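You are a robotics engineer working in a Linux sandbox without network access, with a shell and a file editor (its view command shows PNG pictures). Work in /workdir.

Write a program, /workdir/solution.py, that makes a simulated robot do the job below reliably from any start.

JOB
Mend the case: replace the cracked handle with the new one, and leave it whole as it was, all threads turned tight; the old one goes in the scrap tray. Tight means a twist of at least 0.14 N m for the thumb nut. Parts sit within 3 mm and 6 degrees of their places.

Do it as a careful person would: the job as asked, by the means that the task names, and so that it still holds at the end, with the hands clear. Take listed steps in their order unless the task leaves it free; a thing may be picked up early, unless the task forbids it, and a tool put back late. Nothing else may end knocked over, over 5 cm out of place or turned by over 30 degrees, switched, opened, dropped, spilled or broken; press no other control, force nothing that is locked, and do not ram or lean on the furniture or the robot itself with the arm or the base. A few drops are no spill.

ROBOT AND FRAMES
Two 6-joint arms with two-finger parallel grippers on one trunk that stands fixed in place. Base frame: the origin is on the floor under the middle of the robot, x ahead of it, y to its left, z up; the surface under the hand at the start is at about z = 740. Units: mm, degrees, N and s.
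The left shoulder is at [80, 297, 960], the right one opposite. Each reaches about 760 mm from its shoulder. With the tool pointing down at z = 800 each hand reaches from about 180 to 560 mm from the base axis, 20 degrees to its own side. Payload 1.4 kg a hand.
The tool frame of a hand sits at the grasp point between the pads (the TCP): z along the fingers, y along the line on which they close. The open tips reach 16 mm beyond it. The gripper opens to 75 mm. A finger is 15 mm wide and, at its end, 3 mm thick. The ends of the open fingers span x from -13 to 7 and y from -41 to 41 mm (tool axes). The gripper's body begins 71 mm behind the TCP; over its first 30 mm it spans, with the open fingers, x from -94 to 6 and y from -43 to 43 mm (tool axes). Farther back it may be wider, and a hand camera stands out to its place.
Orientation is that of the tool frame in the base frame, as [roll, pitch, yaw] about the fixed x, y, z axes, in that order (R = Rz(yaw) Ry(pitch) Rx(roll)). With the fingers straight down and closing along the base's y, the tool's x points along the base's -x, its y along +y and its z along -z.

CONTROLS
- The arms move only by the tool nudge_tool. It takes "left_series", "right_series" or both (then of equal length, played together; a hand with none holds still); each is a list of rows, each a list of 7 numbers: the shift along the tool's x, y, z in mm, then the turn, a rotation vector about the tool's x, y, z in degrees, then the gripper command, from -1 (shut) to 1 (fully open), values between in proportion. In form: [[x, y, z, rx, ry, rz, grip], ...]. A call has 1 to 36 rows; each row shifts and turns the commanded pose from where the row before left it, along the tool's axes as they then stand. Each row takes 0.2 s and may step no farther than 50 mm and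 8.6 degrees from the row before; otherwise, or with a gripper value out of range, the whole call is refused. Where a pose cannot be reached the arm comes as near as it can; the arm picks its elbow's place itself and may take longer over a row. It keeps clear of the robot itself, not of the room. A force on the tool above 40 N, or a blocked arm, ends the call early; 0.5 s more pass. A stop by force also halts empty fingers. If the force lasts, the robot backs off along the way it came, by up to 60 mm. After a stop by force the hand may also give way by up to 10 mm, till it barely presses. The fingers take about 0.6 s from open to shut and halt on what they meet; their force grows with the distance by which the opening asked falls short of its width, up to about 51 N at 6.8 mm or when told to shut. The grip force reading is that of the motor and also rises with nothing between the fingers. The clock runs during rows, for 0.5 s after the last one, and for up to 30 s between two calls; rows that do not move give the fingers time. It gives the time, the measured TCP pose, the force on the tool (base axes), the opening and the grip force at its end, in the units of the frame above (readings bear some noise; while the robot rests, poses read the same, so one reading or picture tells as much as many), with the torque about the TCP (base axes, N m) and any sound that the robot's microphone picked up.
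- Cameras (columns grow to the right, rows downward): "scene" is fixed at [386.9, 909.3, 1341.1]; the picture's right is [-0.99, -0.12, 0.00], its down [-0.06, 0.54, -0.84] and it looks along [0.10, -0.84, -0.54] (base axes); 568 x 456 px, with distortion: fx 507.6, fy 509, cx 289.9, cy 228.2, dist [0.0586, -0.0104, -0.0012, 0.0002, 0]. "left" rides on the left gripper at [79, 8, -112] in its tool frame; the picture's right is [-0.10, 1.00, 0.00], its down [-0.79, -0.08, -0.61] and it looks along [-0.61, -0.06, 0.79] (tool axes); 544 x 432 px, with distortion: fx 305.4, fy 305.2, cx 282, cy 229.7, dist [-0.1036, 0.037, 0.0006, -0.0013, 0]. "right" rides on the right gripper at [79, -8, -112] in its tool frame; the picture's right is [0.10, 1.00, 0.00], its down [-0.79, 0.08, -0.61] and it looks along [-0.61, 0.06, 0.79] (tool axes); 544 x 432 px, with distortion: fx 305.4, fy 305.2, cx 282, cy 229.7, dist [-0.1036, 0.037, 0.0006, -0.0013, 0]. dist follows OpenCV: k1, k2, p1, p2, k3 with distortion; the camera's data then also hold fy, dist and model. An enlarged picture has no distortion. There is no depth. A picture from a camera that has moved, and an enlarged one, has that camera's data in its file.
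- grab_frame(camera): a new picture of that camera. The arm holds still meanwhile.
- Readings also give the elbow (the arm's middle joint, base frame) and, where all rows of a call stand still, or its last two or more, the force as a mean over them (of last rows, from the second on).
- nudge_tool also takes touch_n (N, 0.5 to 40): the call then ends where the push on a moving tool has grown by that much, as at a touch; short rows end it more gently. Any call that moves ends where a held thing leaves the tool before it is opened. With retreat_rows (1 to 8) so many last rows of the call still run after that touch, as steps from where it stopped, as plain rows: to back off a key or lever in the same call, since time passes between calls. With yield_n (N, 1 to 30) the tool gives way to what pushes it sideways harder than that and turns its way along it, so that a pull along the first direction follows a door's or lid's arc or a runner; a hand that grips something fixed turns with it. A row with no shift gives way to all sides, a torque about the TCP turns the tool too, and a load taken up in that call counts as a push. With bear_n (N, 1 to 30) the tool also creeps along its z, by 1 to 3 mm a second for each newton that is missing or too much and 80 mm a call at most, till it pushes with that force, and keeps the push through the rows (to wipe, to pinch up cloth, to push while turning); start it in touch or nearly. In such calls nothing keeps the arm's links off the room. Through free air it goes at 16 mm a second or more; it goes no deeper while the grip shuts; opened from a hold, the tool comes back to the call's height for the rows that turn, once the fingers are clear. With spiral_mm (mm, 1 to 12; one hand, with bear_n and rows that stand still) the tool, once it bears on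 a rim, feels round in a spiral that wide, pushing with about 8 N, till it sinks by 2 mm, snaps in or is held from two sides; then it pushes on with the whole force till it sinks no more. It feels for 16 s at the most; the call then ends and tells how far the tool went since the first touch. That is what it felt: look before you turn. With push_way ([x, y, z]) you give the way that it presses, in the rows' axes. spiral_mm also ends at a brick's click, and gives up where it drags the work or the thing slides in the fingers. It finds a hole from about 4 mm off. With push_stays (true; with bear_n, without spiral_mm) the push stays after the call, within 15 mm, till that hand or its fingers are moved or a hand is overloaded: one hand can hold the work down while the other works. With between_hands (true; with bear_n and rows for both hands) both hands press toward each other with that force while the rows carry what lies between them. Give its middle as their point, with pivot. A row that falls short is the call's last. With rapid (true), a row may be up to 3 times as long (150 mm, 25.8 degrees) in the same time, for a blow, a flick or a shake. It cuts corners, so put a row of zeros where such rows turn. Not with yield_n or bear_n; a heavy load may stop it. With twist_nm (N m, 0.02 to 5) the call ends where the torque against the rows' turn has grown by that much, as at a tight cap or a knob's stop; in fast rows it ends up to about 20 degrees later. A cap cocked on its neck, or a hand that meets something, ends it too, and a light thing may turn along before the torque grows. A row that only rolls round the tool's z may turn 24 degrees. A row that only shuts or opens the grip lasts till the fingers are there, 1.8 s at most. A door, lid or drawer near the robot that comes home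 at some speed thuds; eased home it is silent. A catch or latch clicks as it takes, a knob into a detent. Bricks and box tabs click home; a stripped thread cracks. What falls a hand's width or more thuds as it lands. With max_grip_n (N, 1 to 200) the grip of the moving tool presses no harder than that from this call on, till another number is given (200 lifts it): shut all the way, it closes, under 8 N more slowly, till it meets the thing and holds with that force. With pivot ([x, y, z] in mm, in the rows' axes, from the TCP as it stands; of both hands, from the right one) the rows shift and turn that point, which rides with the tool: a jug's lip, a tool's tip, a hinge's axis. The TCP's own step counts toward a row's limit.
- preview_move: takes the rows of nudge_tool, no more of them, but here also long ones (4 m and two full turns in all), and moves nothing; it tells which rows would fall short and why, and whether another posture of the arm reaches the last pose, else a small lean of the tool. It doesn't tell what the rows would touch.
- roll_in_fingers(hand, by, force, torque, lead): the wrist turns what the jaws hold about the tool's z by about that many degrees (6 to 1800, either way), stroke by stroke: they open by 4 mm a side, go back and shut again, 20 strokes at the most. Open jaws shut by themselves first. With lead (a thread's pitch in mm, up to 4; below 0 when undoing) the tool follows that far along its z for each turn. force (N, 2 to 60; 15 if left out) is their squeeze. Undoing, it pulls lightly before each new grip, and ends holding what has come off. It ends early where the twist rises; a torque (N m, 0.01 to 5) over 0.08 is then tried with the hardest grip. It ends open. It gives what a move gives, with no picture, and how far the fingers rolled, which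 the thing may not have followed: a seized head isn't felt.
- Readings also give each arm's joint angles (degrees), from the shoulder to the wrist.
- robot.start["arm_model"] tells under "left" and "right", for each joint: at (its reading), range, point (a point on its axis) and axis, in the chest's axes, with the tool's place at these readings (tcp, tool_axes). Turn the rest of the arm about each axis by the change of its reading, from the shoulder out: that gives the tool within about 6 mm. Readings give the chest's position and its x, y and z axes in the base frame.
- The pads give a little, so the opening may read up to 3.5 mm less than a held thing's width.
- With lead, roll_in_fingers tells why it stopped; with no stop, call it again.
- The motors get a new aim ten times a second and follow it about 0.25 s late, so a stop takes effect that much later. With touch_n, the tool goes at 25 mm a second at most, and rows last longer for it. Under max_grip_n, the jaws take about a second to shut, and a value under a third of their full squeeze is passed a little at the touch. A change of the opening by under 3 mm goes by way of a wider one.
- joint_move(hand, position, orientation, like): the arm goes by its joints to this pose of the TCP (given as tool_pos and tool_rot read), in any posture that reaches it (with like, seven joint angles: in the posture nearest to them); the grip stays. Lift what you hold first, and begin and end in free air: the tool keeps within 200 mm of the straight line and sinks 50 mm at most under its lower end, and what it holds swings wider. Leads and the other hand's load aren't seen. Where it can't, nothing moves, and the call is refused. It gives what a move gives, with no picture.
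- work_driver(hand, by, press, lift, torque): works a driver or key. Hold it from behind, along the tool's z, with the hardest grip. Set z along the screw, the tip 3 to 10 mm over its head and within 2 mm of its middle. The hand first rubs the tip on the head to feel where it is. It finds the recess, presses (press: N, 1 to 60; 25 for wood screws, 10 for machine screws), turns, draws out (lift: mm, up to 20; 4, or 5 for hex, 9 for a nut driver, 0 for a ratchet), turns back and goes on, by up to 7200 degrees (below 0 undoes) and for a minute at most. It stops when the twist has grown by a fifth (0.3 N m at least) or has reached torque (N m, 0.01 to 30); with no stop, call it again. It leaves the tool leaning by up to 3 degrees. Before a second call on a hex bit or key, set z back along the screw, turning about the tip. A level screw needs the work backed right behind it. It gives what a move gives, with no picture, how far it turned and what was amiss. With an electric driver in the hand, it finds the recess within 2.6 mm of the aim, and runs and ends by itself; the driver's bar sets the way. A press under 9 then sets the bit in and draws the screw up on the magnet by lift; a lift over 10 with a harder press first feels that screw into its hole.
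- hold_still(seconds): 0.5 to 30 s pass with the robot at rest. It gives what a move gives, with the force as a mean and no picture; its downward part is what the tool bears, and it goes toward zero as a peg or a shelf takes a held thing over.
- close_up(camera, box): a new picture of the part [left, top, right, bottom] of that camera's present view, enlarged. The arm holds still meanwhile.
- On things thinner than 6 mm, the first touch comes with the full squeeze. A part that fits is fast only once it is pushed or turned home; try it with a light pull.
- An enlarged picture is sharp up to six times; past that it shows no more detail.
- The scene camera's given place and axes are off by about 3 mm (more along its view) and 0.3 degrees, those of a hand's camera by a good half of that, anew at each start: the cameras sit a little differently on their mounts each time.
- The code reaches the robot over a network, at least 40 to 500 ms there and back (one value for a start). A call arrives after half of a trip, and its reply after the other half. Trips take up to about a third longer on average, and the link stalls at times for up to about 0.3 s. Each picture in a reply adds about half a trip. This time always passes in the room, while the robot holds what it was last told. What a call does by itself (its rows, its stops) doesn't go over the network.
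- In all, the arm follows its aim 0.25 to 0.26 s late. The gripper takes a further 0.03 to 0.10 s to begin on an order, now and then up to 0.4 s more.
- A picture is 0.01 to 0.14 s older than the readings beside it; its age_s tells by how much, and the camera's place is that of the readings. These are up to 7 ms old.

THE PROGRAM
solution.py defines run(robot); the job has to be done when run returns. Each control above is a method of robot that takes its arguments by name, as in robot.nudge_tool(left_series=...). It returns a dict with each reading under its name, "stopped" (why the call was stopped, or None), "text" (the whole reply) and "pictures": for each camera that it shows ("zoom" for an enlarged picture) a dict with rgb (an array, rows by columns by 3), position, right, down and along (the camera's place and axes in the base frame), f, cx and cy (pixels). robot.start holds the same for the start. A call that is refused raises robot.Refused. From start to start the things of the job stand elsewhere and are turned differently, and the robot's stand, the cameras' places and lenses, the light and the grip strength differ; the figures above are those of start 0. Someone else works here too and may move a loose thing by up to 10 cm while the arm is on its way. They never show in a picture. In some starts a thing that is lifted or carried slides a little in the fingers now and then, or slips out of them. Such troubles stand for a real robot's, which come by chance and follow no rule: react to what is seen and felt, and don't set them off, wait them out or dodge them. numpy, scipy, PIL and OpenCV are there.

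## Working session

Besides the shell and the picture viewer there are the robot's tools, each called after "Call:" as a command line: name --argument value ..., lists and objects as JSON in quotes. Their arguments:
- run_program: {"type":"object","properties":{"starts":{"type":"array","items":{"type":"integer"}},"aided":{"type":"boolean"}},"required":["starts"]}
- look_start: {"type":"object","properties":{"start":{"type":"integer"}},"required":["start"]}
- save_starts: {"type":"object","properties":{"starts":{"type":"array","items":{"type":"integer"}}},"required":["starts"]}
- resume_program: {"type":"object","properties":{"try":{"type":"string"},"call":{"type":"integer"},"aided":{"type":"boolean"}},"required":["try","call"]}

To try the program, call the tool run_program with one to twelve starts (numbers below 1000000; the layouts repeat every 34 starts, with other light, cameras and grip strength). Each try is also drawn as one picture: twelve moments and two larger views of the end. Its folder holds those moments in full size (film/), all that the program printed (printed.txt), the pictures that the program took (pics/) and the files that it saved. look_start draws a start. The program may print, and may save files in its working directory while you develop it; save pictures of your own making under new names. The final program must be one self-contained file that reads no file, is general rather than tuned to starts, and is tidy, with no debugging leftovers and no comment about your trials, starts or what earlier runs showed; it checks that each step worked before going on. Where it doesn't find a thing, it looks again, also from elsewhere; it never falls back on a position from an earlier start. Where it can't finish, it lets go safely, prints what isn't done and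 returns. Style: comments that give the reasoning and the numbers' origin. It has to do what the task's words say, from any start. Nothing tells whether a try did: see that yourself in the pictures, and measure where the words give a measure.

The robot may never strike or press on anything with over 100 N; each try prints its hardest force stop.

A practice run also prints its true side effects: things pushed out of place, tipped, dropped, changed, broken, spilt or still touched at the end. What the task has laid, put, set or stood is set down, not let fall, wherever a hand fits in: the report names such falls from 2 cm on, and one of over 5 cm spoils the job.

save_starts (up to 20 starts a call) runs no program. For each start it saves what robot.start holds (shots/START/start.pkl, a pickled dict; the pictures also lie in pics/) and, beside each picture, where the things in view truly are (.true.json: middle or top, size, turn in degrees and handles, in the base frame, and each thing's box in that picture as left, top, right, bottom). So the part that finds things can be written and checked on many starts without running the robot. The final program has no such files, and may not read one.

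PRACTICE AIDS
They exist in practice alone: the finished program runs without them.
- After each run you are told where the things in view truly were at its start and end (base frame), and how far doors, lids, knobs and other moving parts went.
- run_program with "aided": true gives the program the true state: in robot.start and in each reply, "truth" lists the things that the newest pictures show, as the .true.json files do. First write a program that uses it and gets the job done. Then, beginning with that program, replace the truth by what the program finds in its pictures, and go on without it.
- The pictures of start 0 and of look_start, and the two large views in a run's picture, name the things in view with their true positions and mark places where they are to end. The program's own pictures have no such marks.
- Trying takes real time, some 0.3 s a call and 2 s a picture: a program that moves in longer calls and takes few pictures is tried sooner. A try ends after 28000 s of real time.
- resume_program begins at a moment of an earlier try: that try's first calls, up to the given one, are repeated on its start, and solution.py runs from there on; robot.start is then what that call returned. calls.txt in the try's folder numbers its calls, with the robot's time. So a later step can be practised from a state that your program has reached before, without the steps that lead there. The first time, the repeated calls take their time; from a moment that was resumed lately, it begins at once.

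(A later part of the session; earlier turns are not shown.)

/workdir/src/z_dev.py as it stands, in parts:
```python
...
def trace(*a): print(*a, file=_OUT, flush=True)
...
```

Call:
run_program --starts '[37,46,63,48,68,62,44,49,58,61,67,40]' --aided true

```text
start 37: the program ran to its end; ended at 771 s after 401 calls; force stops 0; side effects: none; picture: runs/018_start37/film.png
truly, at the start (base frame, mm): handle middle [391.0, 186.0, 765.0], turned -173.0 degrees; thumb nut middle [465.0, 100.0, 853.0], turned -90.0 degrees; thumb nut middle [465.0, -100.0, 853.0], turned -90.0 degrees; cracked handle middle [465.0, 0.0, 865.0], turned -90.0 degrees; scrap tray top [415.0, -245.0, 744.0], turned -90.0 degrees; case middle [463.0, 0.0, 796.0], turned -90.0 degrees; scrap tray middle [415.0, -245.0, 755.0], turned -90.0 degrees; leather ring middle [355.0, -440.0, 746.0], turned -90.0 degrees
truly, at the end (base frame, mm): handle middle [465.0, 1.0, 865.0], turned 90.0 degrees; thumb nut middle [464.0, 101.0, 853.0], turned -75.0 degrees; thumb nut middle [465.0, -99.0, 853.0], turned -73.0 degrees; cracked handle middle [415.0, -245.0, 769.0], turned -180.0 degrees; scrap tray top [415.0, -245.0, 744.0], turned -90.0 degrees; leather ring middle [355.0, -440.0, 746.0], turned -90.0 degrees; scrap tray middle [415.0, -245.0, 755.0], turned -90.0 degrees; rubber end cap middle [340.0, -525.0, 759.0], turned -90.0 degrees; leather ring middle [435.0, -440.0, 746.0], turned -90.0 degrees; plug stand middle [340.0, -525.0, 748.0], turned -90.0 degrees; leather ring middle [420.0, -515.0, 746.0], turned -90.0 degrees; steel washer middle [515.0, -432.0, 744.0], turned -90.0 degrees; maul head middle [510.0, -515.0, 770.0], turned -90.0 degrees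; case middle [463.0, 1.0, 796.0], turned -90.0 degrees
The case is mended.

start 46: the program ran to its end; ended at 780 s after 432 calls; force stops 0; side effects: none; picture: runs/018_start46/film.png
truly, at the start (base frame, mm): handle middle [516.0, 292.0, 765.0], turned -8.0 degrees; thumb nut middle [515.0, 150.0, 853.0], turned -90.0 degrees; thumb nut middle [515.0, -50.0, 853.0], turned -90.0 degrees; cracked handle middle [515.0, 50.0, 865.0], turned -90.0 degrees; scrap tray top [465.0, -195.0, 744.0], turned -90.0 degrees; case middle [513.0, 50.0, 796.0], turned -90.0 degrees; scrap tray middle [465.0, -195.0, 755.0], turned -90.0 degrees; leather ring middle [405.0, -390.0, 746.0], turned -90.0 degrees
truly, at the end (base frame, mm): handle middle [515.0, 50.0, 865.0], turned -90.0 degrees; thumb nut middle [515.0, 150.0, 853.0], turned -77.0 degrees; thumb nut middle [515.0, -50.0, 853.0], turned -29.0 degrees; cracked handle middle [472.0, -191.0, 769.0], turned 180.0 degrees; scrap tray top [465.0, -195.0, 744.0], turned -90.0 degrees; leather ring middle [405.0, -390.0, 746.0], turned -90.0 degrees; rubber end cap middle [390.0, -475.0, 759.0], turned -90.0 degrees; plug stand middle [390.0, -475.0, 748.0], turned -90.0 degrees; scrap tray middle [465.0, -195.0, 755.0], turned -90.0 degrees; leather ring middle [485.0, -390.0, 746.0], turned -90.0 degrees; leather ring middle [470.0, -465.0, 746.0], turned -90.0 degrees; case middle [513.0, 50.0, 796.0], turned -90.0 degrees; steel washer middle [565.0, -382.0, 744.0], turned -90.0 degrees; maul head middle [560.0, -465.0, 770.0], turned -90.0 degrees; maul core middle [515.0, -610.0, 850.0], turned -90.0 degrees
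The case is mended.

start 63: the program ran to its end; ended at 450 s after 318 calls; force stops 0; side effects: none; picture: runs/018_start63/film.png
truly, at the start (base frame, mm): handle middle [461.0, 211.0, 765.0], turned 15.0 degrees; thumb nut middle [465.0, 50.0, 853.0], turned -90.0 degrees; thumb nut middle [465.0, -150.0, 853.0], turned -90.0 degrees; cracked handle middle [465.0, -50.0, 865.0], turned -90.0 degrees; scrap tray top [415.0, -295.0, 744.0], turned -90.0 degrees; case middle [463.0, -50.0, 796.0], turned -90.0 degrees; scrap tray middle [415.0, -295.0, 755.0], turned -90.0 degrees; leather ring middle [355.0, -490.0, 746.0], turned -90.0 degrees; leather ring middle [435.0, -490.0, 746.0], turned -90.0 degrees
truly, at the end (base frame, mm): handle middle [465.0, -49.0, 865.0], turned -90.0 degrees; thumb nut middle [423.0, 50.0, 847.0], turned -155.0 degrees; thumb nut middle [424.0, -151.0, 847.0], turned -160.0 degrees; cracked handle middle [415.0, -295.0, 769.0], turned -180.0 degrees; scrap tray top [415.0, -295.0, 744.0], turned -90.0 degrees; scrap tray middle [415.0, -295.0, 755.0], turned -90.0 degrees; leather ring middle [355.0, -490.0, 746.0], turned -90.0 degrees; leather ring middle [435.0, -490.0, 746.0], turned -90.0 degrees; rubber end cap middle [340.0, -575.0, 759.0], turned -90.0 degrees; plug stand middle [340.0, -575.0, 748.0], turned -90.0 degrees; case middle [463.0, -50.0, 796.0], turned -90.0 degrees; leather ring middle [420.0, -565.0, 746.0], turned -90.0 degrees; steel washer middle [515.0, -482.0, 744.0], turned -90.0 degrees; maul head middle [510.0, -565.0, 770.0], turned -90.0 degrees
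Stopped: the new handle does not go over the studs. Not done: set the new handle on the studs; screw on the left thumb nut; screw on the right thumb nut; check that both thumb nuts are tight.

start 48: the program ran to its end; ended at 839 s after 499 calls; force stops 0; side effects: none; picture: runs/018_start48/film.png
truly, at the start (base frame, mm): handle middle [517.0, 345.0, 765.0], turned 139.0 degrees; thumb nut middle [515.0, 200.0, 853.0], turned -90.0 degrees; thumb nut middle [515.0, 0.0, 853.0], turned -90.0 degrees; cracked handle middle [515.0, 100.0, 865.0], turned -90.0 degrees; scrap tray top [465.0, -145.0, 744.0], turned -90.0 degrees; scrap tray middle [465.0, -145.0, 755.0], turned -90.0 degrees; case middle [513.0, 100.0, 796.0], turned -90.0 degrees; leather ring middle [405.0, -340.0, 746.0], turned -90.0 degrees; leather ring middle [485.0, -340.0, 746.0], turned -90.0 degrees; rubber end cap middle [390.0, -425.0, 759.0], turned -90.0 degrees; plug stand middle [390.0, -425.0, 748.0], turned -90.0 degrees
truly, at the end (base frame, mm): handle middle [515.0, 100.0, 865.0], turned 90.0 degrees; thumb nut middle [516.0, 200.0, 853.0], turned -91.0 degrees; thumb nut middle [515.0, 0.0, 853.0], turned -60.0 degrees; cracked handle middle [469.0, -141.0, 769.0], turned -179.0 degrees; scrap tray top [465.0, -145.0, 744.0], turned -90.0 degrees; leather ring middle [405.0, -340.0, 746.0], turned -90.0 degrees; rubber end cap middle [390.0, -425.0, 759.0], turned -90.0 degrees; plug stand middle [390.0, -425.0, 748.0], turned -90.0 degrees; leather ring middle [485.0, -340.0, 746.0], turned -90.0 degrees; leather ring middle [470.0, -415.0, 746.0], turned -90.0 degrees; scrap tray middle [465.0, -145.0, 755.0], turned -90.0 degrees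; maul head middle [560.0, -415.0, 770.0], turned -90.0 degrees; case middle [514.0, 100.0, 796.0], turned -90.0 degrees; steel washer middle [565.0, -332.0, 744.0], turned -90.0 degrees; maul core middle [515.0, -560.0, 850.0], turned -90.0 degrees
The case is mended.

start 68: the program ran to its end; ended at 751 s after 427 calls; force stops 0; side effects: none; picture: runs/018_start68/film.png
truly, at the start (base frame, mm): handle middle [548.0, 412.0, 765.0], turned 152.0 degrees; thumb nut middle [515.0, 250.0, 853.0], turned -90.0 degrees; thumb nut middle [515.0, 50.0, 853.0], turned -90.0 degrees; cracked handle middle [515.0, 150.0, 865.0], turned -90.0 degrees; scrap tray top [465.0, -95.0, 744.0], turned -90.0 degrees; case middle [513.0, 150.0, 796.0], turned -90.0 degrees; scrap tray middle [465.0, -95.0, 755.0], turned -90.0 degrees; leather ring middle [405.0, -290.0, 746.0], turned -90.0 degrees; leather ring middle [485.0, -290.0, 746.0], turned -90.0 degrees; rubber end cap middle [390.0, -375.0, 759.0], turned -90.0 degrees; plug stand middle [390.0, -375.0, 748.0], turned -90.0 degrees
truly, at the end (base frame, mm): handle middle [513.0, 149.0, 865.0], turned 90.0 degrees; thumb nut middle [513.0, 250.0, 853.0], turned -80.0 degrees; thumb nut middle [514.0, 50.0, 853.0], turned -33.0 degrees; cracked handle middle [465.0, -99.0, 769.0], turned 180.0 degrees; scrap tray top [465.0, -95.0, 744.0], turned -90.0 degrees; rubber end cap middle [390.0, -375.0, 759.0], turned -90.0 degrees; leather ring middle [405.0, -290.0, 746.0], turned -90.0 degrees; plug stand middle [390.0, -375.0, 748.0], turned -90.0 degrees; leather ring middle [470.0, -365.0, 746.0], turned -90.0 degrees; leather ring middle [485.0, -290.0, 746.0], turned -90.0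 degrees; case middle [512.0, 150.0, 796.0], turned -90.0 degrees; maul core middle [515.0, -510.0, 850.0], turned -90.0 degrees; maul head middle [560.0, -365.0, 770.0], turned -90.0 degrees; scrap tray middle [465.0, -95.0, 755.0], turned -90.0 degrees; steel washer middle [565.0, -282.0, 744.0], turned -90.0 degrees
The case is mended.

start 62: the program ran to its end; ended at 387 s after 217 calls; force stops 0; side effects: none; picture: runs/018_start62/film.png
truly, at the start (base frame, mm): handle middle [446.0, 429.0, 765.0], turned -5.0 degrees; thumb nut middle [465.0, 250.0, 853.0], turned -90.0 degrees; thumb nut middle [465.0, 50.0, 853.0], turned -90.0 degrees; cracked handle middle [465.0, 150.0, 865.0], turned -90.0 degrees; scrap tray top [415.0, -95.0, 744.0], turned -90.0 degrees; scrap tray middle [415.0, -95.0, 755.0], turned -90.0 degrees; case middle [463.0, 150.0, 796.0], turned -90.0 degrees; leather ring middle [355.0, -290.0, 746.0], turned -90.0 degrees; leather ring middle [435.0, -290.0, 746.0], turned -90.0 degrees; rubber end cap middle [340.0, -375.0, 759.0], turned -90.0 degrees; steel washer middle [515.0, -282.0, 744.0], turned -90.0 degrees; plug stand middle [340.0, -375.0, 748.0], turned -90.0 degrees
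truly, at the end (base frame, mm): handle middle [446.0, 429.0, 765.0], turned -5.0 degrees; thumb nut middle [422.0, 252.0, 847.0], turned -160.0 degrees; thumb nut middle [420.0, 51.0, 847.0], turned -156.0 degrees; cracked handle middle [465.0, 150.0, 865.0], turned -90.0 degrees; scrap tray top [415.0, -95.0, 744.0], turned -90.0 degrees; rubber end cap middle [340.0, -375.0, 759.0], turned -90.0 degrees; leather ring middle [355.0, -290.0, 746.0], turned -90.0 degrees; plug stand middle [340.0, -375.0, 748.0], turned -90.0 degrees; leather ring middle [420.0, -365.0, 746.0], turned -90.0 degrees; leather ring middle [435.0, -290.0, 746.0], turned -90.0 degrees; case middle [463.0, 150.0, 796.0], turned -90.0 degrees; maul core middle [465.0, -510.0, 850.0], turned -90.0 degrees; maul head middle [510.0, -365.0, 770.0], turned -90.0 degrees; scrap tray middle [415.0, -95.0, 755.0], turned -90.0 degrees; steel washer middle [515.0, -282.0, 744.0], turned -90.0 degrees
the fingers did not get hold of the cracked handle; looking for it.
Stopped: the cracked handle was not found. Not done: put the cracked handle in the scrap tray; set the new handle on the studs; screw on the left thumb nut; screw on the right thumb nut; check that both thumb nuts are tight.

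start 44: the program ran to its end; ended at 739 s after 423 calls; force stops 0; side effects: none; picture: runs/018_start44/film.png
truly, at the start (base frame, mm): handle middle [501.0, 294.0, 765.0], turned -8.0 degrees; thumb nut middle [465.0, 200.0, 853.0], turned -90.0 degrees; thumb nut middle [465.0, 0.0, 853.0], turned -90.0 degrees; cracked handle middle [465.0, 100.0, 865.0], turned -90.0 degrees; scrap tray top [415.0, -145.0, 744.0], turned -90.0 degrees; case middle [463.0, 100.0, 796.0], turned -90.0 degrees; scrap tray middle [415.0, -145.0, 755.0], turned -90.0 degrees; leather ring middle [355.0, -340.0, 746.0], turned -90.0 degrees; leather ring middle [435.0, -340.0, 746.0], turned -90.0 degrees
truly, at the end (base frame, mm): handle middle [464.0, 101.0, 865.0], turned -90.0 degrees; thumb nut middle [464.0, 201.0, 853.0], turned -75.0 degrees; thumb nut middle [465.0, 1.0, 853.0], turned -13.0 degrees; cracked handle middle [415.0, -143.0, 769.0], turned -180.0 degrees; scrap tray top [415.0, -145.0, 744.0], turned -90.0 degrees; leather ring middle [355.0, -340.0, 746.0], turned -90.0 degrees; rubber end cap middle [340.0, -425.0, 759.0], turned -90.0 degrees; plug stand middle [340.0, -425.0, 748.0], turned -90.0 degrees; leather ring middle [435.0, -340.0, 746.0], turned -90.0 degrees; leather ring middle [420.0, -415.0, 746.0], turned -90.0 degrees; scrap tray middle [415.0, -145.0, 755.0], turned -90.0 degrees; maul head middle [510.0, -415.0, 770.0], turned -90.0 degrees; case middle [463.0, 101.0, 796.0], turned -90.0 degrees; steel washer middle [515.0, -332.0, 744.0], turned -90.0 degrees; maul core middle [465.0, -560.0, 850.0], turned -90.0 degrees
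The case is mended.

start 49: the program ran to its end; ended at 824 s after 373 calls; force stops 1, the hardest at 40 N; side effects: none; picture: runs/018_start49/film.png
truly, at the start (base frame, mm): handle middle [304.0, 194.0, 765.0], turned -11.0 degrees; thumb nut middle [415.0, 100.0, 853.0], turned -90.0 degrees; thumb nut middle [415.0, -100.0, 853.0], turned -90.0 degrees; cracked handle middle [415.0, 0.0, 865.0], turned -90.0 degrees; scrap tray top [365.0, -245.0, 744.0], turned -90.0 degrees; case middle [413.0, 0.0, 796.0], turned -90.0 degrees; scrap tray middle [365.0, -245.0, 755.0], turned -90.0 degrees; leaflet middle [673.0, 28.0, 873.0], turned -84.0 degrees
truly, at the end (base frame, mm): handle middle [414.0, -1.0, 865.0], turned -90.0 degrees; thumb nut middle [414.0, 100.0, 853.0], turned -78.0 degrees; thumb nut middle [415.0, -100.0, 853.0], turned -79.0 degrees; cracked handle middle [373.0, -246.0, 769.0], turned -180.0 degrees; scrap tray top [365.0, -245.0, 744.0], turned -90.0 degrees; scrap tray middle [365.0, -245.0, 755.0], turned -90.0 degrees; leather ring middle [305.0, -440.0, 746.0], turned -90.0 degrees; leather ring middle [385.0, -440.0, 746.0], turned -90.0 degrees; rubber end cap middle [290.0, -525.0, 759.0], turned -90.0 degrees; plug stand middle [290.0, -525.0, 748.0], turned -90.0 degrees; leather ring middle [370.0, -515.0, 746.0], turned -90.0 degrees; steel washer middle [465.0, -432.0, 744.0], turned -90.0 degrees; maul head middle [460.0, -515.0, 770.0], turned -90.0 degrees; case middle [413.0, 0.0, 796.0], turned -90.0 degrees; maul core middle [415.0, -660.0, 850.0], turned -90.0 degrees
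The case is mended.

start 58: the program ran to its end; ended at 689 s after 374 calls; force stops 0; side effects: none; picture: runs/018_start58/film.png
truly, at the start (base frame, mm): handle middle [296.0, 197.0, 765.0], turned 165.0 degrees; thumb nut middle [415.0, 50.0, 853.0], turned -90.0 degrees; thumb nut middle [415.0, -150.0, 853.0], turned -90.0 degrees; cracked handle middle [415.0, -50.0, 865.0], turned -90.0 degrees; scrap tray top [365.0, -295.0, 744.0], turned -90.0 degrees; case middle [414.0, -50.0, 796.0], turned -90.0 degrees; scrap tray middle [365.0, -295.0, 755.0], turned -90.0 degrees; leather ring middle [305.0, -490.0, 746.0], turned -90.0 degrees; leather ring middle [385.0, -490.0, 746.0], turned -90.0 degrees; steel washer middle [465.0, -482.0, 744.0], turned -90.0 degrees; leaflet middle [665.0, -7.0, 873.0], turned -96.0 degrees
truly, at the end (base frame, mm): handle middle [416.0, -51.0, 865.0], turned 90.0 degrees; thumb nut middle [416.0, 50.0, 853.0], turned -78.0 degrees; thumb nut middle [415.0, -150.0, 853.0], turned -73.0 degrees; cracked handle middle [364.0, -293.0, 769.0], turned -180.0 degrees; scrap tray top [365.0, -295.0, 744.0], turned -90.0 degrees; scrap tray middle [365.0, -295.0, 755.0], turned -90.0 degrees; leather ring middle [305.0, -490.0, 746.0], turned -90.0 degrees; leather ring middle [385.0, -490.0, 746.0], turned -90.0 degrees; case middle [414.0, -50.0, 796.0], turned -90.0 degrees; steel washer middle [465.0, -482.0, 744.0], turned -90.0 degrees; rubber end cap middle [290.0, -575.0, 759.0], turned -90.0 degrees; plug stand middle [290.0, -575.0, 748.0], turned -90.0 degrees; leather ring middle [370.0, -565.0, 746.0], turned -90.0 degrees; maul head middle [460.0, -565.0, 770.0], turned -90.0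 degrees
The case is mended.

start 61: the program ran to its end; ended at 697 s after 401 calls; force stops 0; side effects: none; picture: runs/018_start61/film.png
truly, at the start (base frame, mm): handle middle [293.0, 249.0, 765.0], turned -14.0 degrees; thumb nut middle [415.0, 150.0, 853.0], turned -90.0 degrees; thumb nut middle [415.0, -50.0, 853.0], turned -90.0 degrees; cracked handle middle [415.0, 50.0, 865.0], turned -90.0 degrees; scrap tray top [365.0, -195.0, 744.0], turned -90.0 degrees; case middle [413.0, 50.0, 796.0], turned -90.0 degrees; scrap tray middle [365.0, -195.0, 755.0], turned -90.0 degrees; leaflet middle [658.0, 118.0, 873.0], turned -94.0 degrees; leather ring middle [305.0, -390.0, 746.0], turned -90.0 degrees; leather ring middle [385.0, -390.0, 746.0], turned -90.0 degrees; steel washer middle [465.0, -382.0, 744.0], turned -90.0 degrees
truly, at the end (base frame, mm): handle middle [416.0, 51.0, 865.0], turned -90.0 degrees; thumb nut middle [415.0, 151.0, 853.0], turned -98.0 degrees; thumb nut middle [415.0, -49.0, 853.0], turned -78.0 degrees; cracked handle middle [363.0, -196.0, 769.0], turned -180.0 degrees; scrap tray top [365.0, -195.0, 744.0], turned -90.0 degrees; leather ring middle [305.0, -390.0, 746.0], turned -90.0 degrees; scrap tray middle [365.0, -195.0, 755.0], turned -90.0 degrees; rubber end cap middle [290.0, -475.0, 759.0], turned -90.0 degrees; leather ring middle [385.0, -390.0, 746.0], turned -90.0 degrees; plug stand middle [290.0, -475.0, 748.0], turned -90.0 degrees; leather ring middle [370.0, -465.0, 746.0], turned -90.0 degrees; steel washer middle [465.0, -382.0, 744.0], turned -90.0 degrees; maul head middle [460.0, -465.0, 770.0], turned -90.0 degrees; case middle [413.0, 50.0, 796.0], turned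 -90.0 degrees; maul core middle [415.0, -610.0, 850.0], turned -90.0 degrees
The case is mended.

start 67: the program ran to its end; ended at 701 s after 373 calls; force stops 0; side effects: none; picture: runs/018_start67/film.png
truly, at the start (base frame, mm): handle middle [313.0, 406.0, 765.0], turned -1.0 degrees; thumb nut middle [415.0, 250.0, 853.0], turned -90.0 degrees; thumb nut middle [415.0, 50.0, 853.0], turned -90.0 degrees; cracked handle middle [415.0, 150.0, 865.0], turned -90.0 degrees; scrap tray top [365.0, -95.0, 744.0], turned -90.0 degrees; scrap tray middle [365.0, -95.0, 755.0], turned -90.0 degrees; case middle [413.0, 150.0, 796.0], turned -90.0 degrees; leather ring middle [305.0, -290.0, 746.0], turned -90.0 degrees; leather ring middle [385.0, -290.0, 746.0], turned -90.0 degrees; steel washer middle [465.0, -282.0, 744.0], turned -90.0 degrees; plug stand middle [290.0, -375.0, 748.0], turned -90.0 degrees; leather ring middle [370.0, -365.0, 746.0], turned -90.0 degrees
truly, at the end (base frame, mm): handle middle [413.0, 150.0, 865.0], turned -90.0 degrees; thumb nut middle [413.0, 250.0, 853.0], turned -81.0 degrees; thumb nut middle [413.0, 50.0, 853.0], turned -77.0 degrees; cracked handle middle [365.0, -97.0, 769.0], turned 179.0 degrees; scrap tray top [365.0, -95.0, 744.0], turned -90.0 degrees; rubber end cap middle [290.0, -375.0, 759.0], turned -90.0 degrees; leather ring middle [305.0, -290.0, 746.0], turned -90.0 degrees; plug stand middle [290.0, -375.0, 748.0], turned -90.0 degrees; leather ring middle [370.0, -365.0, 746.0], turned -90.0 degrees; leather ring middle [385.0, -290.0, 746.0], turned -90.0 degrees; case middle [412.0, 150.0, 796.0], turned -90.0 degrees; maul head middle [460.0, -365.0, 770.0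], turned -90.0 degrees; maul core middle [415.0, -510.0, 850.0], turned -90.0 degrees; steel washer middle [465.0, -282.0, 744.0], turned -90.0 degrees; scrap tray middle [365.0, -95.0, 755.0], turned -90.0 degrees
The case is mended.

start 40: the program ran to its end; ended at 492 s after 316 calls; force stops 0; side effects: none; picture: runs/018_start40/film.png
truly, at the start (base frame, mm): handle middle [470.0, 377.0, 765.0], turned 16.0 degrees; thumb nut middle [515.0, 250.0, 853.0], turned -90.0 degrees; thumb nut middle [515.0, 50.0, 853.0], turned -90.0 degrees; cracked handle middle [515.0, 150.0, 865.0], turned -90.0 degrees; scrap tray top [465.0, -95.0, 744.0], turned -90.0 degrees; scrap tray middle [465.0, -95.0, 755.0], turned -90.0 degrees; case middle [513.0, 150.0, 796.0], turned -90.0 degrees; leather ring middle [405.0, -290.0, 746.0], turned -90.0 degrees; leather ring middle [485.0, -290.0, 746.0], turned -90.0 degrees; rubber end cap middle [390.0, -375.0, 759.0], turned -90.0 degrees; plug stand middle [390.0, -375.0, 748.0], turned -90.0 degrees
truly, at the end (base frame, mm): handle middle [470.0, 377.0, 765.0], turned 16.0 degrees; thumb nut middle [472.0, 248.0, 847.0], turned -4.0 degrees; thumb nut middle [475.0, 52.0, 847.0], turned -114.0 degrees; cracked handle middle [516.0, 151.0, 865.0], turned -90.0 degrees; scrap tray top [465.0, -95.0, 744.0], turned -90.0 degrees; rubber end cap middle [390.0, -375.0, 759.0], turned -90.0 degrees; leather ring middle [405.0, -290.0, 746.0], turned -90.0 degrees; plug stand middle [390.0, -375.0, 748.0], turned -90.0 degrees; leather ring middle [470.0, -365.0, 746.0], turned -90.0 degrees; leather ring middle [485.0, -290.0, 746.0], turned -90.0 degrees; scrap tray middle [465.0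, -95.0, 755.0], turned -90.0 degrees; maul core middle [515.0, -510.0, 850.0], turned -90.0 degrees; case middle [514.0, 150.0, 796.0], turned -90.0 degrees; maul head middle [560.0, -365.0, 770.0], turned -90.0 degrees; steel washer middle [565.0, -282.0, 744.0], turned -90.0 degrees
the fingers did not get hold of the cracked handle; looking for it.
Stopped: the cracked handle was not found. Not done: put the cracked handle in the scrap tray; set the new handle on the studs; screw on the left thumb nut; screw on the right thumb nut; check that both thumb nuts are tight.
```

```bash
cd /workdir; cat > tr.sh <<'E'
# usage: tr.sh run from-pattern nlines
sed -E "s/np.(int|float)64//g; s/ nudge_//; s/  +/ /g" runs/$1/trace.txt | awk -v p="$2" '$0~p{f=1} f' | grep -v ' pic ' | head -${3:-50} | cut -c1-${4:-210}
E
sh tr.sh 018_start62 'mark 6' 45; echo; sh tr.sh 018_start40 'mark 6' 25; grep -h -B3 -A3 'force on\|overload\|stop.*[Ff]orce\|40 N' runs/018_start49/trace.txt | cut -c1-250 | head -20
```

```text
== mark 6 call 140
#141 l t 284.3 [414.5, 53.0, 922.7] [-178.4, 10.0, 146.1] F [6.5, -3.9, 1.4] M 0.02 gap 33.8 0.1 
#142 l t 286.8 [263.4, 297.4, 1001.4] [-178.5, 0.4, 177.6] F [-2.3, -0.5, -2.5] M -0.05 gap 33.8 0.1 
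#143 r t 288.9 [333.9, -69.4, 1049.7] [179.6, 20.0, -179.9] F [-4.4, -4.6, -4.7] M 0.02 gap 75.0 0.0 
 seams 73 True [73, 73, 72, 69, 72, 69, 73, 73, 73] 0 [463.87 152.83 0.54] [-0.09 0.04 -0.06 -0.01 -0.05 0.01]
#146 r t 291.5 [300.3, -128.4, 1022.3] [179.4, 4.4, -165.6] F [2.1, 2.3, 0.7] M -0.05 gap 75.0 0.0 
 seams 53 True [53, 53, 55, 55] 0 [463.94 152.86 0.56] [ 0.16 0.17 0.01 0. -0.11 0.02]
>> seek find_tray [416.2 -92.51 740. ] 0.6987292701301034 0.9058823529411765
>> plan cracked handle left 180 20 -5
#148 r t 295.2 [258.4, -300.6, 1002.8] [179.1, -1.1, 179.1] F [2.1, 0.0, 1.5] M -0.06 gap 75.0 0.1 
#149 l t 298.6 [464.3, 153.2, 943.5] [-175.7, 21.9, 89.5] F [7.0, 0.1, 1.9] M -0.05 gap 39.9 0.0 
 seams 36 False [36, 36, 0, 0] 0 [463.91 152.88 0.56] [ 0.07 0. -0.03 0.05 -0.02 0.07]
#151 l t 301.1 [463.1, 151.2, 940.2] [-176.9, 21.9, 68.9] F [2.0, -0.6, 0.6] M 0.0 gap 39.9 0.0 ['left hand out of reach, approached as far as the arm can: row 3 (row 3: joint 4 at its end (1 is at the shoulder
 seams 37 False [37, 37, 0, 0] 0 [463.62 152.94 0.63] [ 0.61 0.01 0. -0.05 -0.15 0.03]
#153 l t 303.1 [462.0, 151.5, 936.6] [-177.3, 21.8, 64.7] F [7.1, -2.3, 1.7] M 0.04 gap 39.9 0.0 ['left hand out of reach, approached as far as the arm can: row 1 (row 1: joint 4 at its end (1 is at the shoulde
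#154 l t 304.2 [460.0, 151.0, 932.1] [-177.4, 21.7, 60.9] F [1.6, 0.5, 0.9] M 0.0 gap 39.9 0.1 ['left hand out of reach, approached as far as the arm can: row 2 (row 2: joint 4 at its end (1 is at the shoulder)
#155 l t 305.3 [458.5, 150.9, 928.4] [-177.8, 21.7, 57.0] F [1.4, -0.3, 0.8] M 0.0 gap 39.9 0.1 ['left hand out of reach, approached as far as the arm can: row 2 (row 2: joint 4 at its end (1 is at the shoulder
#156 l t 306.4 [457.0, 150.3, 925.0] [-178.1, 21.5, 53.2] F [3.1, -0.5, 1.2] M 0.01 gap 39.9 0.1 ['left hand out of reach, approached as far as the arm can: row 2 (row 2: joint 4 at its end (1 is at the shoulde
#157 l t 307.5 [456.2, 150.3, 921.0] [-178.4, 21.2, 49.2] F [1.8, 0.1, 1.1] M 0.01 gap 39.9 0.0 ['left hand out of reach, approached as far as the arm can: row 2 (row 2: joint 4 at its end (1 is at the shoulder
#158 l {'max_grip_n': 200} t 308.6 [456.1, 150.3, 920.9] [-178.4, 21.1, 49.0] F [1.1, -1.1, 1.0] M 0.02 gap 0.0 42.2 
>> took 0.0 [('ha', [446.0, 429.0, 765.0], -5.0, 0), ('cr', [465.0, 150.0, 865.0], -90.0, 0)]
#159 l t 309.9 [455.6, 150.5, 920.8] [-178.4, 21.1, 49.1] F [2.4, -1.1, 0.4] M 0.02 gap 39.9 0.1 
>> plan cracked handle left 0 20 -5
#160 l t 312.9 [463.9, 152.9, 940.3] [-175.3, 21.1, 88.9] F [-6.4, 1.6, -2.8] M -0.04 gap 39.9 0.0 
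 seams 35 False [35, 35, 0, 0] 0 [463.72 152.88 0.61] [-0.57 -0. -0.23 0.05 0.16 -0.2 ]
#162 l t 315.6 [463.6, 152.2, 941.7] [-176.9, 21.5, 68.7] F [0.8, 0.6, -1.4] M 0.04 gap 39.9 0.0 ['left hand out of reach, approached as far as the arm can: row 3 (row 3: joint 4 at its end (1 is at the shoulde
 seams 37 False [37, 37, 0, 0] 0 [463.55 152.95 0.66] [ 0.71 0.01 -0.24 -0.06 -0.21 0.08]
#164 l t 317.7 [462.6, 152.3, 937.0] [-177.2, 21.3, 64.9] F [0.8, -0.5, 0.5] M 0.01 gap 39.9 0.1 ['left hand out of reach, approached as far as the arm can: row 1 (row 1: joint 4 at its end (1 is at the shoulde
#165 l t 318.8 [460.4, 152.0, 932.4] [-177.3, 21.2, 61.0] F [-0.9, 0.0, 0.4] M -0.01 gap 39.9 0.0 ['left hand out of reach, approached as far as the arm can: row 2 (row 2: joint 4 at its end (1 is at the should
#166 l t 319.9 [459.4, 151.7, 929.3] [-177.9, 21.0, 57.1] F [1.0, -0.1, 0.2] M 0.0 gap 39.9 0.0 ['left hand out of reach, approached as far as the arm can: row 2 (row 2: joint 4 at its end (1 is at the shoulder
#167 l t 321.0 [458.6, 151.7, 926.3] [-178.3, 20.8, 52.8] F [2.8, -1.0, 0.8] M 0.0 gap 39.9 0.1 ['left hand out of reach, approached as far as the arm can: row 2 (row 2: joint 4 at its end (1 is at the shoulder
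#168 l t 322.1 [456.7, 152.1, 922.5] [-178.5, 20.7, 49.0] F [2.0, -0.8, 0.5] M 0.09 gap 39.9 0.0 ['left hand out of reach, approached as far as the arm can: row 2 (row 2: joint 4 at its end (1 is at the shoulde
#169 l {'max_grip_n': 200} t 323.4 [456.5, 152.0, 922.3] [-178.5, 20.7, 48.8] F [0.2, 0.4, -0.3] M 0.01 gap 0.0 42.6 
>> took 0.0 [('ha', [446.0, 429.0, 765.0], -5.0, 0), ('cr', [465.0, 150.0, 865.0], -90.0, 0)]
#170 l t 324.7 [456.5, 152.0, 922.6] [-178.5, 20.7, 48.9] F [2.3, -0.1, -0.4] M -0.01 gap 39.9 0.1 
>> plan cracked handle left 180 20 -5
#171 l t 327.8 [463.8, 153.2, 940.4] [-175.2, 21.1, 88.9] F [1.8, -0.6, 0.6] M -0.03 gap 39.9 0.1 
 seams 35 False [35, 35, 0, 0] 0 [463.62 152.92 0.64] [-0.61 -0.01 -0.24 0.05 0.17 -0.2 ]
#173 l t 330.1 [464.7, 151.7, 942.5] [-177.1, 21.2, 69.2] F [2.8, 0.5, 1.1] M -0.01 gap 39.9 0.0 ['left hand out of reach, approached as far as the arm can: row 3 (row 3: joint 4 at its end (1 is at the shoulde
 seams 37 False [37, 37, 0, 0] 0 [463.62 152.91 0.64] [ 0.11 0. -0.27 0.01 -0.06 0.06]
#175 l t 332.2 [462.7, 151.6, 937.5] [-177.2, 21.1, 65.3] F [6.6, -1.6, 1.3] M 0.04 gap 39.9 0.1 ['left hand out of reach, approached as far as the arm can: row 1 (row 1: joint 4 at its end (1 is at the shoulde
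#176 l t 333.4 [461.5, 151.1, 934.4] [-177.5, 21.1, 61.5] F [0.6, 0.7, 0.4] M 0.0 gap 39.9 0.1 ['left hand out of reach, approached as far as the arm can: row 2 (row 2: joint 4 at its end (1 is at the shoulder)
#177 l t 334.4 [459.3, 151.6, 930.4] [-177.8, 20.9, 57.6] F [-1.0, 0.4, 0.7] M 0.03 gap 39.9 0.0 ['left hand out of reach, approached as far as the arm can: row 2 (row 2: joint 4 at its end (1 is at the shoulde
#178 l t 335.6 [457.4, 151.7, 926.7] [-178.2, 20.8, 53.9] F [0.4, -0.1, 0.8] M 0.03 gap 39.9 0.0 ['left hand out of reach, approached as far as the arm can: row 2 (row 2: joint 4 at its end (1 is at the shoulde
#179 l t 336.6 [457.6, 150.7, 926.2] [-178.8, 20.5, 49.7] F [-0.7, 0.5, -0.1] M -0.01 gap 39.9 0.0 ['left hand out of reach, approached as far as the arm can: row 2 (row 2: joint 4 at its end (1 is at the shoul

== mark 6 call 235
#236 l t 381.2 [472.6, 68.1, 910.1] [-180.0, 23.5, 151.3] F [-6.0, 2.6, -2.7] M 0.03 gap 33.9 0.0 
#237 l t 383.9 [237.9, 304.0, 1000.4] [-179.7, -5.8, 179.1] F [2.9, -0.2, 2.1] M 0.02 gap 33.9 0.0 
#238 r t 386.0 [337.1, -69.6, 1051.1] [179.7, 20.2, 179.7] F [-3.9, -4.7, -5.1] M 0.04 gap 74.8 0.0 
 seams 69 True [69, 74, 69, 74, 60, 65] 0 [541.93 143.15 -0.88] [-0.01 0.02 -0.08 -0.01 -0. 0.01]
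#241 r t 388.8 [349.4, -132.7, 1017.5] [177.9, 5.5, -170.4] F [0.8, 0.7, 1.8] M -0.04 gap 74.8 0.2 
 seams 60 True [39, 41, 60, 58] 0 [536.86 137.92 -1.59] [ 0.99 0.43 0.19 0.5 -0.06 -0.23]
>> seek find_tray [ 478.57 -108.19 740. ] -1.7431051860460811 0.9176470588235294
>> plan cracked handle left 180 40 0
#243 r t 393.6 [256.8, -293.2, 998.1] [179.9, -0.3, 178.3] F [3.5, -0.7, 2.8] M 0.05 gap 74.8 0.1 
#244 l t 397.6 [505.4, 160.0, 937.9] [-172.8, 39.6, 93.5] F [4.6, -0.9, 2.1] M 0.04 gap 40.0 0.2 
 seams 32 False [32, 32, 0, 0] 0 [537.69 137.57 -1.64] [-0.09 0.01 -1.15 0.36 0.07 -0.02]
#246 l t 403.5 [515.9, 150.5, 918.8] [173.7, 37.3, -123.3] F [5.4, -3.7, 2.0] M -0.03 gap 40.0 0.1 ['left hand out of reach, approached as far as the arm can: row 20 (row 20: joint 4 at its end (1 is at the sho
 seams NONE [15, 15, 16, 8]
#248 l t 405.5 [516.9, 149.7, 916.7] [174.8, 37.5, -121.8] F [0.4, 1.0, 0.0] M -0.02 gap 40.0 0.0 ['left hand out of reach, approached as far as the arm can: row 1 (row 1: joint 4 at its end (1 is at the should
#249 l t 406.5 [515.8, 149.7, 914.3] [175.0, 37.5, -121.2] F [-7.4, 6.0, -2.5] M -0.05 gap 40.0 0.1 ['left hand out of reach, approached as far as the arm can: row 1 (row 1: joint 4 at its end (1 is at the shou
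#250 l t 407.4 [516.2, 150.5, 914.3] [175.8, 37.6, -119.7] F [2.6, -1.5, 0.3] M 0.02 gap 40.0 0.2 ['left hand out of reach, approached as far as the arm can: row 1 (row 1: joint 4 at its end (1 is at the should
#251 l t 408.3 [515.8, 151.1, 914.3] [175.7, 37.7, -119.0] F [1.6, -0.4, 0.4] M 0.01 gap 40.0 0.1 ['left hand out of reach, approached as far as the arm can: row 1 (row 1: joint 4 at its end (1 is at the should
#252 l t 409.2 [515.3, 152.1, 911.2] [176.0, 37.5, -118.1] F [-0.7, 0.2, -0.2] M 0.02 gap 40.0 0.0 ['left hand out of reach, approached as far as the arm can: row 1 (row 1: joint 4 at its end (1 is at the shoul
#253 l {'max_grip_n': 200} t 410.3 [515.6, 151.4, 912.1] [176.0, 37.6, -118.0] F [-1.5, 1.4, 0.1] M 0.01 gap 0.1 45.4 
>> took 0.1 [('ha', [470.0, 377.0, 765.0], 16.0, 0), ('cr', [516.0, 151.0, 865.0], -90.0, 0)]
#254 l t 411.4 [515.3, 151.5, 911.6] [176.1, 37.5, -118.0] F [1.8, -0.8, 0.3] M -0.03 gap 39.8 0.0 
>> plan cracked handle left 0 40 0
 TIPPED 2.5
#255 l t 414.4 [485.3, 164.2, 916.7] [175.3, 37.8, -118.3] F [5.9, -3.3, -0.4] M -0.02 gap 39.8 0.1 
#180 pic l
   seams 52 False [52, 52, 0, 0, 46] 0 [416.18   0.59   0.39] [ 0.35  0.09  0.16  0.03 -0.11  0.06]
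>> refit [302.45 193.83 740.  ] -10.735531535796493 0.7524752475247525
#181 nudge_ l  t 387.6 [298.8, 188.1, 796.1] [179.8, 11.1, 169.1] F [-0.2, 0.0, 0.1] M 0.05 gap 39.8 0.1 stopped in row 3 (left hand): the force on the tool passed its limit at 40 N (the readings are from after the stop); the commanded pose is now th
#182 nudge_ l  t 389.1 [300.5, 190.9, 788.1] [179.8, 11.4, 169.4] F [-1.0, 2.5, 4.0] M 0.07 gap 40.1 0.1  ['stops so far: 1, the hardest at 40 N']
#183 nudge_ l  t 390.5 [299.9, 192.9, 785.2] [179.0, 11.1, 169.2] F [-0.8, 2.2, 3.1] M 0.11 gap 40.0 0.1  ['stops so far: 1, the hardest at 40 N']
#184 nudge_ l  t 391.8 [300.0, 192.7, 784.7] [179.1, 11.2, 169.3] F [-1.5, 2.2, 5.8] M 0.13 gap 39.6 0.0  ['stops so far: 1, the hardest at 40 N']
#185 nudge_ l  t 393.1 [299.0, 194.6, 781.3] [179.0, 10.6, 169.7] F [-1.2, 2.9, 5.7] M 0.13 gap 39.6 0.0  ['stops so far: 1, the hardest at 40 N']
#186 nudge_ l {'max_grip_n': 200} t 394.7 [297.0, 193.6, 779.6] [178.8, 10.2, 169.2] F [0.4, 1.1, 3.2] M 0.03 gap 14.9 53.2  ['stops so far: 1, the hardest at 40 N']
>> took 14.9 [('ha', [304.0, 196.0, 765.0], -11.0, 0), ('cr', [373.0, -246.0, 769.0], -180.0, 0)]
#187 nudge_ l  t 397.9 [296.5, 196.4, 900.5] [178.5, 9.5, 169.1] F [-1.7, 0.7, -3.7] M 0.01 gap 14.9 52.9  ['stops so far: 1, the hardest at 40 N']
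#188 nudge_ l  t 399.0 [297.4, 195.7, 904.1] [178.6, 9.5, 169.1] F [-0.8, -0.7, -0.3] M -0.04 gap 14.9 53.5  ['stops so far: 1, the hardest at 40 N']
>> lifted 14.9 [('ha', [303.0, 197.0, 888.0], -11.0, 4), ('cr', [373.0, -246.0, 769.0], -180.0, 0)]
#189 nudge_ l  t 403.2 [415.6, 3.9, 913.1] [178.0, 9.4, 90.5] F [-0.4, 1.3, -0.1] M 0.03 gap 14.9 53.0  ['stops so far: 1, the hardest at 40 N']
>> carried 14.9 [('ha', [419.0, 3.0, 895.0], -89.0, 7), ('cr', [373.0, -246.0, 769.0], -180.0, 0)]
#190 nudge_ r  t 405.3 [271.2, -105.7, 1012.8] [178.5, 28.3, -146.7] F [1.9, 1.4, 1.6] M 0.04 gap 74.7 0.1  ['stops so far: 1, the hardest at 40 N']
#191 pic l
   seams 40 False [40, 40, 0, 0] 0 [416.11   0.81   0.37] [ 0.11  0.   -0.04  0.15 -0.02  0.07]
#192 pic r
   seams 91 True [91, 91, 91, 91] 0 [416.06   0.85   0.36] [-0.35 -0.46  0.15 -0.11  0.04 -0.06]
```

```bash
cd /workdir && sed -E "s/np.(int|float)64//g; s/ nudge_//; s/  +/ /g; s/, \('cr'[^)]*\)//" runs/018_start63/trace.txt | awk '/plan new/{f=1} f' | grep -v -E ' pic |seams|>> held' | head -75 | cut -c1-170
```

```text
>> plan new handle left 0 25 5
#178 l t 317.7 [456.6, 207.7, 933.3] [176.0, 27.0, -165.1] F [1.8, -1.1, 2.4] M -0.06 gap 40.0 0.1 
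>> refit [455.36 216.07 740. ] 15.956008085807202 0.46601941747572817
#180 l t 319.8 [458.5, 208.3, 828.8] [176.3, 27.1, -164.5] F [0.5, -0.4, 1.4] M -0.01 gap 40.0 0.0 
>> refit [452.63 216.36 740. ] 15.289971585613024 0.5510204081632653
#182 l t 321.4 [454.6, 208.1, 782.9] [176.4, 27.1, -164.3] F [0.4, 0.5, 0.3] M 0.03 gap 40.0 0.1 
#183 l {'max_grip_n': 200} t 322.4 [454.1, 207.8, 782.5] [176.3, 27.0, -164.4] F [-1.3, 0.6, -0.1] M -0.02 gap 14.8 57.2 
>> took 14.8 [('ha', [460.0, 213.0, 765.0], 15.0, 0)]
#184 l t 325.2 [451.1, 208.0, 900.1] [175.8, 26.1, -164.6] F [-0.2, -0.3, -2.2] M -0.02 gap 14.8 56.7 
#185 l t 326.1 [452.3, 208.5, 906.0] [175.8, 26.1, -164.6] F [-0.4, 0.6, -1.4] M 0.01 gap 14.8 57.0 
>> lifted 14.8 [('ha', [457.0, 213.0, 888.0], 15.0, 1)]
#186 l t 330.7 [464.8, -47.3, 918.6] [173.2, 25.9, 90.5] F [2.4, -1.4, -0.1] M -0.02 gap 14.8 57.0 
>> carried 14.8 [('ha', [469.0, -48.0, 898.0], -89.0, 1)]
#187 r t 332.6 [323.7, -150.9, 1013.1] [178.9, 28.8, -144.8] F [1.9, -0.1, 1.7] M 0.06 gap 74.9 0.0 
#190 l t 335.4 [461.8, -49.1, 898.5] [174.0, 25.7, 90.5] F [1.3, -1.0, 0.7] M -0.02 gap 14.8 57.2 
>> above [ 0.52 0.43 14.7 -0.08 0.43 13.95] [('ha', [466.0, -49.0, 878.0], -89.0, 1)]
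#193 l t 338.0 [463.4, -50.9, 896.9] [173.4, 26.4, 90.2] F [2.2, -0.8, 3.1] M -0.01 gap 14.8 56.8 
>> pressed [ 2.52 -1.93 14.34 1.74 -1.94 11.92] [('ha', [468.0, -51.0, 877.0], -89.0, 0)]
#196 l t 340.4 [462.9, -50.2, 896.7] [173.3, 26.5, 90.1] F [-4.1, 3.6, 0.8] M 0.05 gap 14.8 57.5 
>> pressed [ 2.59 -1.45 14.01 1.15 -1.47 11.34] [('ha', [467.0, -51.0, 877.0], -89.0, 0)]
#199 l t 342.6 [463.0, -49.9, 897.2] [173.3, 26.5, 89.8] F [6.4, -4.2, 2.8] M 0.04 gap 14.8 57.0 
>> pressed [ 1.76 -1.44 13.81 1.15 -1.46 11.48] [('ha', [467.0, -51.0, 877.0], -89.0, 0)]
#202 l t 344.9 [462.6, -50.0, 896.7] [173.2, 26.6, 89.7] F [1.6, -1.5, 2.3] M 0.05 gap 14.8 57.2 
>> pressed [-0.42 -1.09 12.75 1.59 -1.1 11.18] [('ha', [467.0, -51.0, 876.0], -89.0, 1)]
#205 l t 347.2 [462.9, -49.3, 896.5] [172.9, 26.8, 89.7] F [4.6, -3.5, 2.2] M 0.04 gap 14.8 56.6 
>> pressed [-2.17 -1.56 13.96 2.17 -1.65 10. ] [('ha', [467.0, -51.0, 876.0], -89.0, 1)]
#208 l t 350.0 [461.3, -49.7, 896.1] [172.9, 26.9, 90.2] F [2.7, -1.0, -1.4] M -0.11 gap 14.8 56.8 
#209 l t 351.2 [461.4, -48.1, 898.7] [172.7, 27.0, 89.8] F [2.1, -1.3, -0.8] M -0.05 gap 14.8 57.0 
#212 l t 353.5 [459.8, -45.5, 908.6] [174.0, 26.2, 90.3] F [-3.5, 2.4, -2.5] M -0.01 gap 14.8 57.1 
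#215 l t 356.1 [460.8, -46.6, 900.3] [174.8, 25.6, 90.9] F [-1.6, 2.0, -1.1] M 0.02 gap 14.8 57.1 
#216 l t 357.2 [463.4, -49.3, 901.3] [174.3, 25.3, 90.6] F [2.9, -2.2, 1.0] M 0.0 gap 14.8 56.9 
>> above [ 0.65 -0.61 16.3 0.08 -0.61 16.68] [('ha', [467.0, -50.0, 881.0], -89.0, 1)]
#217 l t 358.6 [465.7, -50.5, 897.6] [173.8, 25.8, 90.5] F [1.6, -2.1, 1.2] M 0.03 gap 14.8 56.7 
>> pressed [ 3.82 -2.16 14.56 3.01 -2.17 13.1 ] [('ha', [469.0, -52.0, 877.0], -89.0, 0)]
#220 l t 361.1 [464.9, -49.9, 897.4] [173.5, 26.0, 90.0] F [2.4, -2.2, 1.9] M 0.05 gap 14.8 56.9 
>> pressed [ 3.31 -1.68 14.26 2.82 -1.69 12.47] [('ha', [469.0, -51.0, 877.0], -89.0, 0)]
#223 l t 363.6 [462.8, -49.4, 897.1] [173.1, 26.1, 89.8] F [3.7, -0.9, 2.4] M 0.01 gap 14.8 56.8 
>> pressed [ 0.77 -0.18 13.06 1.41 -0.19 11.73] [('ha', [467.0, -50.0, 877.0], -89.0, 1)]
#226 l t 365.9 [462.6, -49.3, 896.9] [173.0, 26.2, 89.8] F [3.2, -0.6, 1.6] M 0.0 gap 14.8 57.2 
>> pressed [ 0.89 -0.27 13.3 1.47 -0.28 11.39] [('ha', [467.0, -50.0, 877.0], -89.0, 1)]
#229 l t 368.3 [462.5, -49.2, 897.0] [173.1, 26.2, 89.8] F [1.2, -0.5, 0.6] M 0.05 gap 14.8 57.3 
>> pressed [ 1.4 -0.46 14.42 1.15 -0.49 11.31] [('ha', [467.0, -50.0, 877.0], -89.0, 1)]
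#232 l t 370.6 [462.4, -49.2, 896.8] [173.1, 26.2, 89.8] F [2.5, -1.2, 1.2] M 0.0 gap 14.8 57.2 
#233 l t 371.6 [460.9, -47.8, 898.4] [172.7, 26.4, 89.4] F [7.2, -5.6, 0.5] M 0.04 gap 14.8 57.2 
#236 l t 374.0 [459.4, -46.8, 908.5] [173.6, 26.1, 90.3] F [-2.6, 1.3, -0.4] M -0.01 gap 14.8 57.4 
#239 l t 376.5 [459.7, -46.6, 900.1] [174.8, 25.1, 90.8] F [0.2, 0.1, -1.0] M 0.02 gap 14.8 57.3 
#240 l t 377.5 [462.2, -49.4, 900.2] [174.6, 25.1, 90.3] F [-8.8, 6.3, -3.1] M 0.02 gap 14.8 57.2 
>> above [-0.28 0.36 15.32 -0.35 0.36 15.59] [('ha', [466.0, -50.0, 881.0], -89.0, 1)]
#241 l t 378.7 [465.5, -50.5, 897.4] [174.0, 25.6, 90.2] F [-3.6, 2.2, -0.4] M 0.02 gap 14.8 56.9 
>> pressed [ 1.6 -2.18 12.31 2.83 -2.19 13.38] [('ha', [468.0, -52.0, 877.0], -89.0, 0)]
#244 l t 381.2 [464.6, -50.8, 897.5] [173.6, 25.8, 89.9] F [0.4, 0.0, 1.1] M -0.03 gap 14.8 56.8 
>> pressed [ 1.54 -1.79 12.36 2.72 -1.8 12.63] [('ha', [468.0, -52.0, 877.0], -89.0, 0)]
#247 l t 383.6 [463.0, -49.6, 897.1] [173.4, 26.0, 90.2] F [2.4, -1.9, 1.6] M 0.0 gap 14.8 56.9 
>> pressed [ 0.96 -0.73 12.42 0.93 -0.73 11.72] [('ha', [467.0, -51.0, 877.0], -89.0, 0)]
#250 l t 385.8 [462.7, -49.7, 896.8] [173.2, 26.1, 90.1] F [2.1, -1.6, 1.9] M 0.01 gap 14.8 56.4 
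>> pressed [ 1.01 -0.82 12.73 0.82 -0.82 11.32] [('ha', [467.0, -51.0, 876.0], -89.0, 1)]
#253 l t 388.1 [462.9, -49.1, 896.6] [173.1, 26.2, 90.1] F [2.6, -1.1, 2.2] M -0.01 gap 14.8 57.7 
>> pressed [ 1.09 -0.61 12.38 0.8 -0.62 10.96] [('ha', [467.0, -51.0, 876.0], -89.0, 1)]
#256 l t 390.2 [462.1, -50.1, 896.0] [173.1, 26.2, 90.0] F [3.7, -2.6, 3.1] M -0.03 gap 14.8 57.1 
#257 l t 391.5 [461.2, -47.1, 896.9] [172.9, 26.3, 89.7] F [0.5, -1.2, -1.4] M -0.04 gap 14.8 56.9 
#260 l t 394.0 [459.6, -46.1, 907.9] [173.7, 25.9, 90.3] F [-2.6, 1.0, -1.7] M 0.01 gap 14.8 56.7 
#263 l t 396.6 [460.6, -48.0, 903.0] [174.4, 25.3, 90.5] F [5.8, -5.1, 0.4] M 0.01 gap 14.8 57.3 
#264 l t 397.7 [462.1, -48.1, 901.7] [174.5, 25.2, 90.6] F [-2.0, 1.8, -0.4] M -0.05 gap 14.8 56.8 
#265 l t 398.7 [464.0, -49.1, 900.3] [174.6, 24.7, 90.7] F [-7.8, 6.6, -3.5] M 0.04 gap 14.8 56.4 
#266 l t 399.8 [464.1, -50.1, 902.8] [174.5, 24.9, 90.6] F [-4.5, 3.9, -1.9] M 0.0 gap 14.8 56.6 
#267 l t 400.8 [462.9, -49.7, 899.6] [174.7, 24.7, 90.6] F [2.5, -2.1, 1.2] M 0.01 gap 14.8 57.1 
>> above [-0.16 0.02 14.48 -0.15 0.02 15.25] [('ha', [467.0, -50.0, 879.0], -89.0, 1)]
#268 l t 402.1 [465.6, -52.7, 897.2] [173.7, 25.5, 90.2] F [0.6, -0.9, 2.1] M -0.02 gap 14.8 57.1 
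>> pressed [ 4.17 -3.41 13.47 3.97 -3.41 12.68] [('ha', [470.0, -53.0, 877.0], -89.0, 0)]
#271 l t 404.8 [462.9, -50.2, 897.1] [173.1, 25.7, 89.8] F [6.4, -4.9, 3.3] M -0.01 gap 14.8 56.9 
>> pressed [ 1.08 -0.82 12.45 1.27 -0.82 11.52] [('ha', [467.0, -51.0, 876.0], -89.0, 1)]
#274 l t 407.1 [462.8, -49.9, 896.6] [173.3, 25.7, 89.9] F [2.6, -2.0, 1.7] M 0.06 gap 14.8 56.6 
>> pressed [ 0.9 -0.75 12.31 1.23 -0.75 11.44] [('ha', [467.0, -51.0, 876.0], -89.0, 1)]
#277 l t 409.4 [462.7, -49.4, 896.3] [173.1, 25.9, 89.9] F [2.4, -1.9, 3.0] M -0.03 gap 14.8 57.5 
>> pressed [ 1.03 -0.68 12.14 1.18 -0.68 10.97] [('ha', [467.0, -51.0, 876.0], -89.0, 1)]
```

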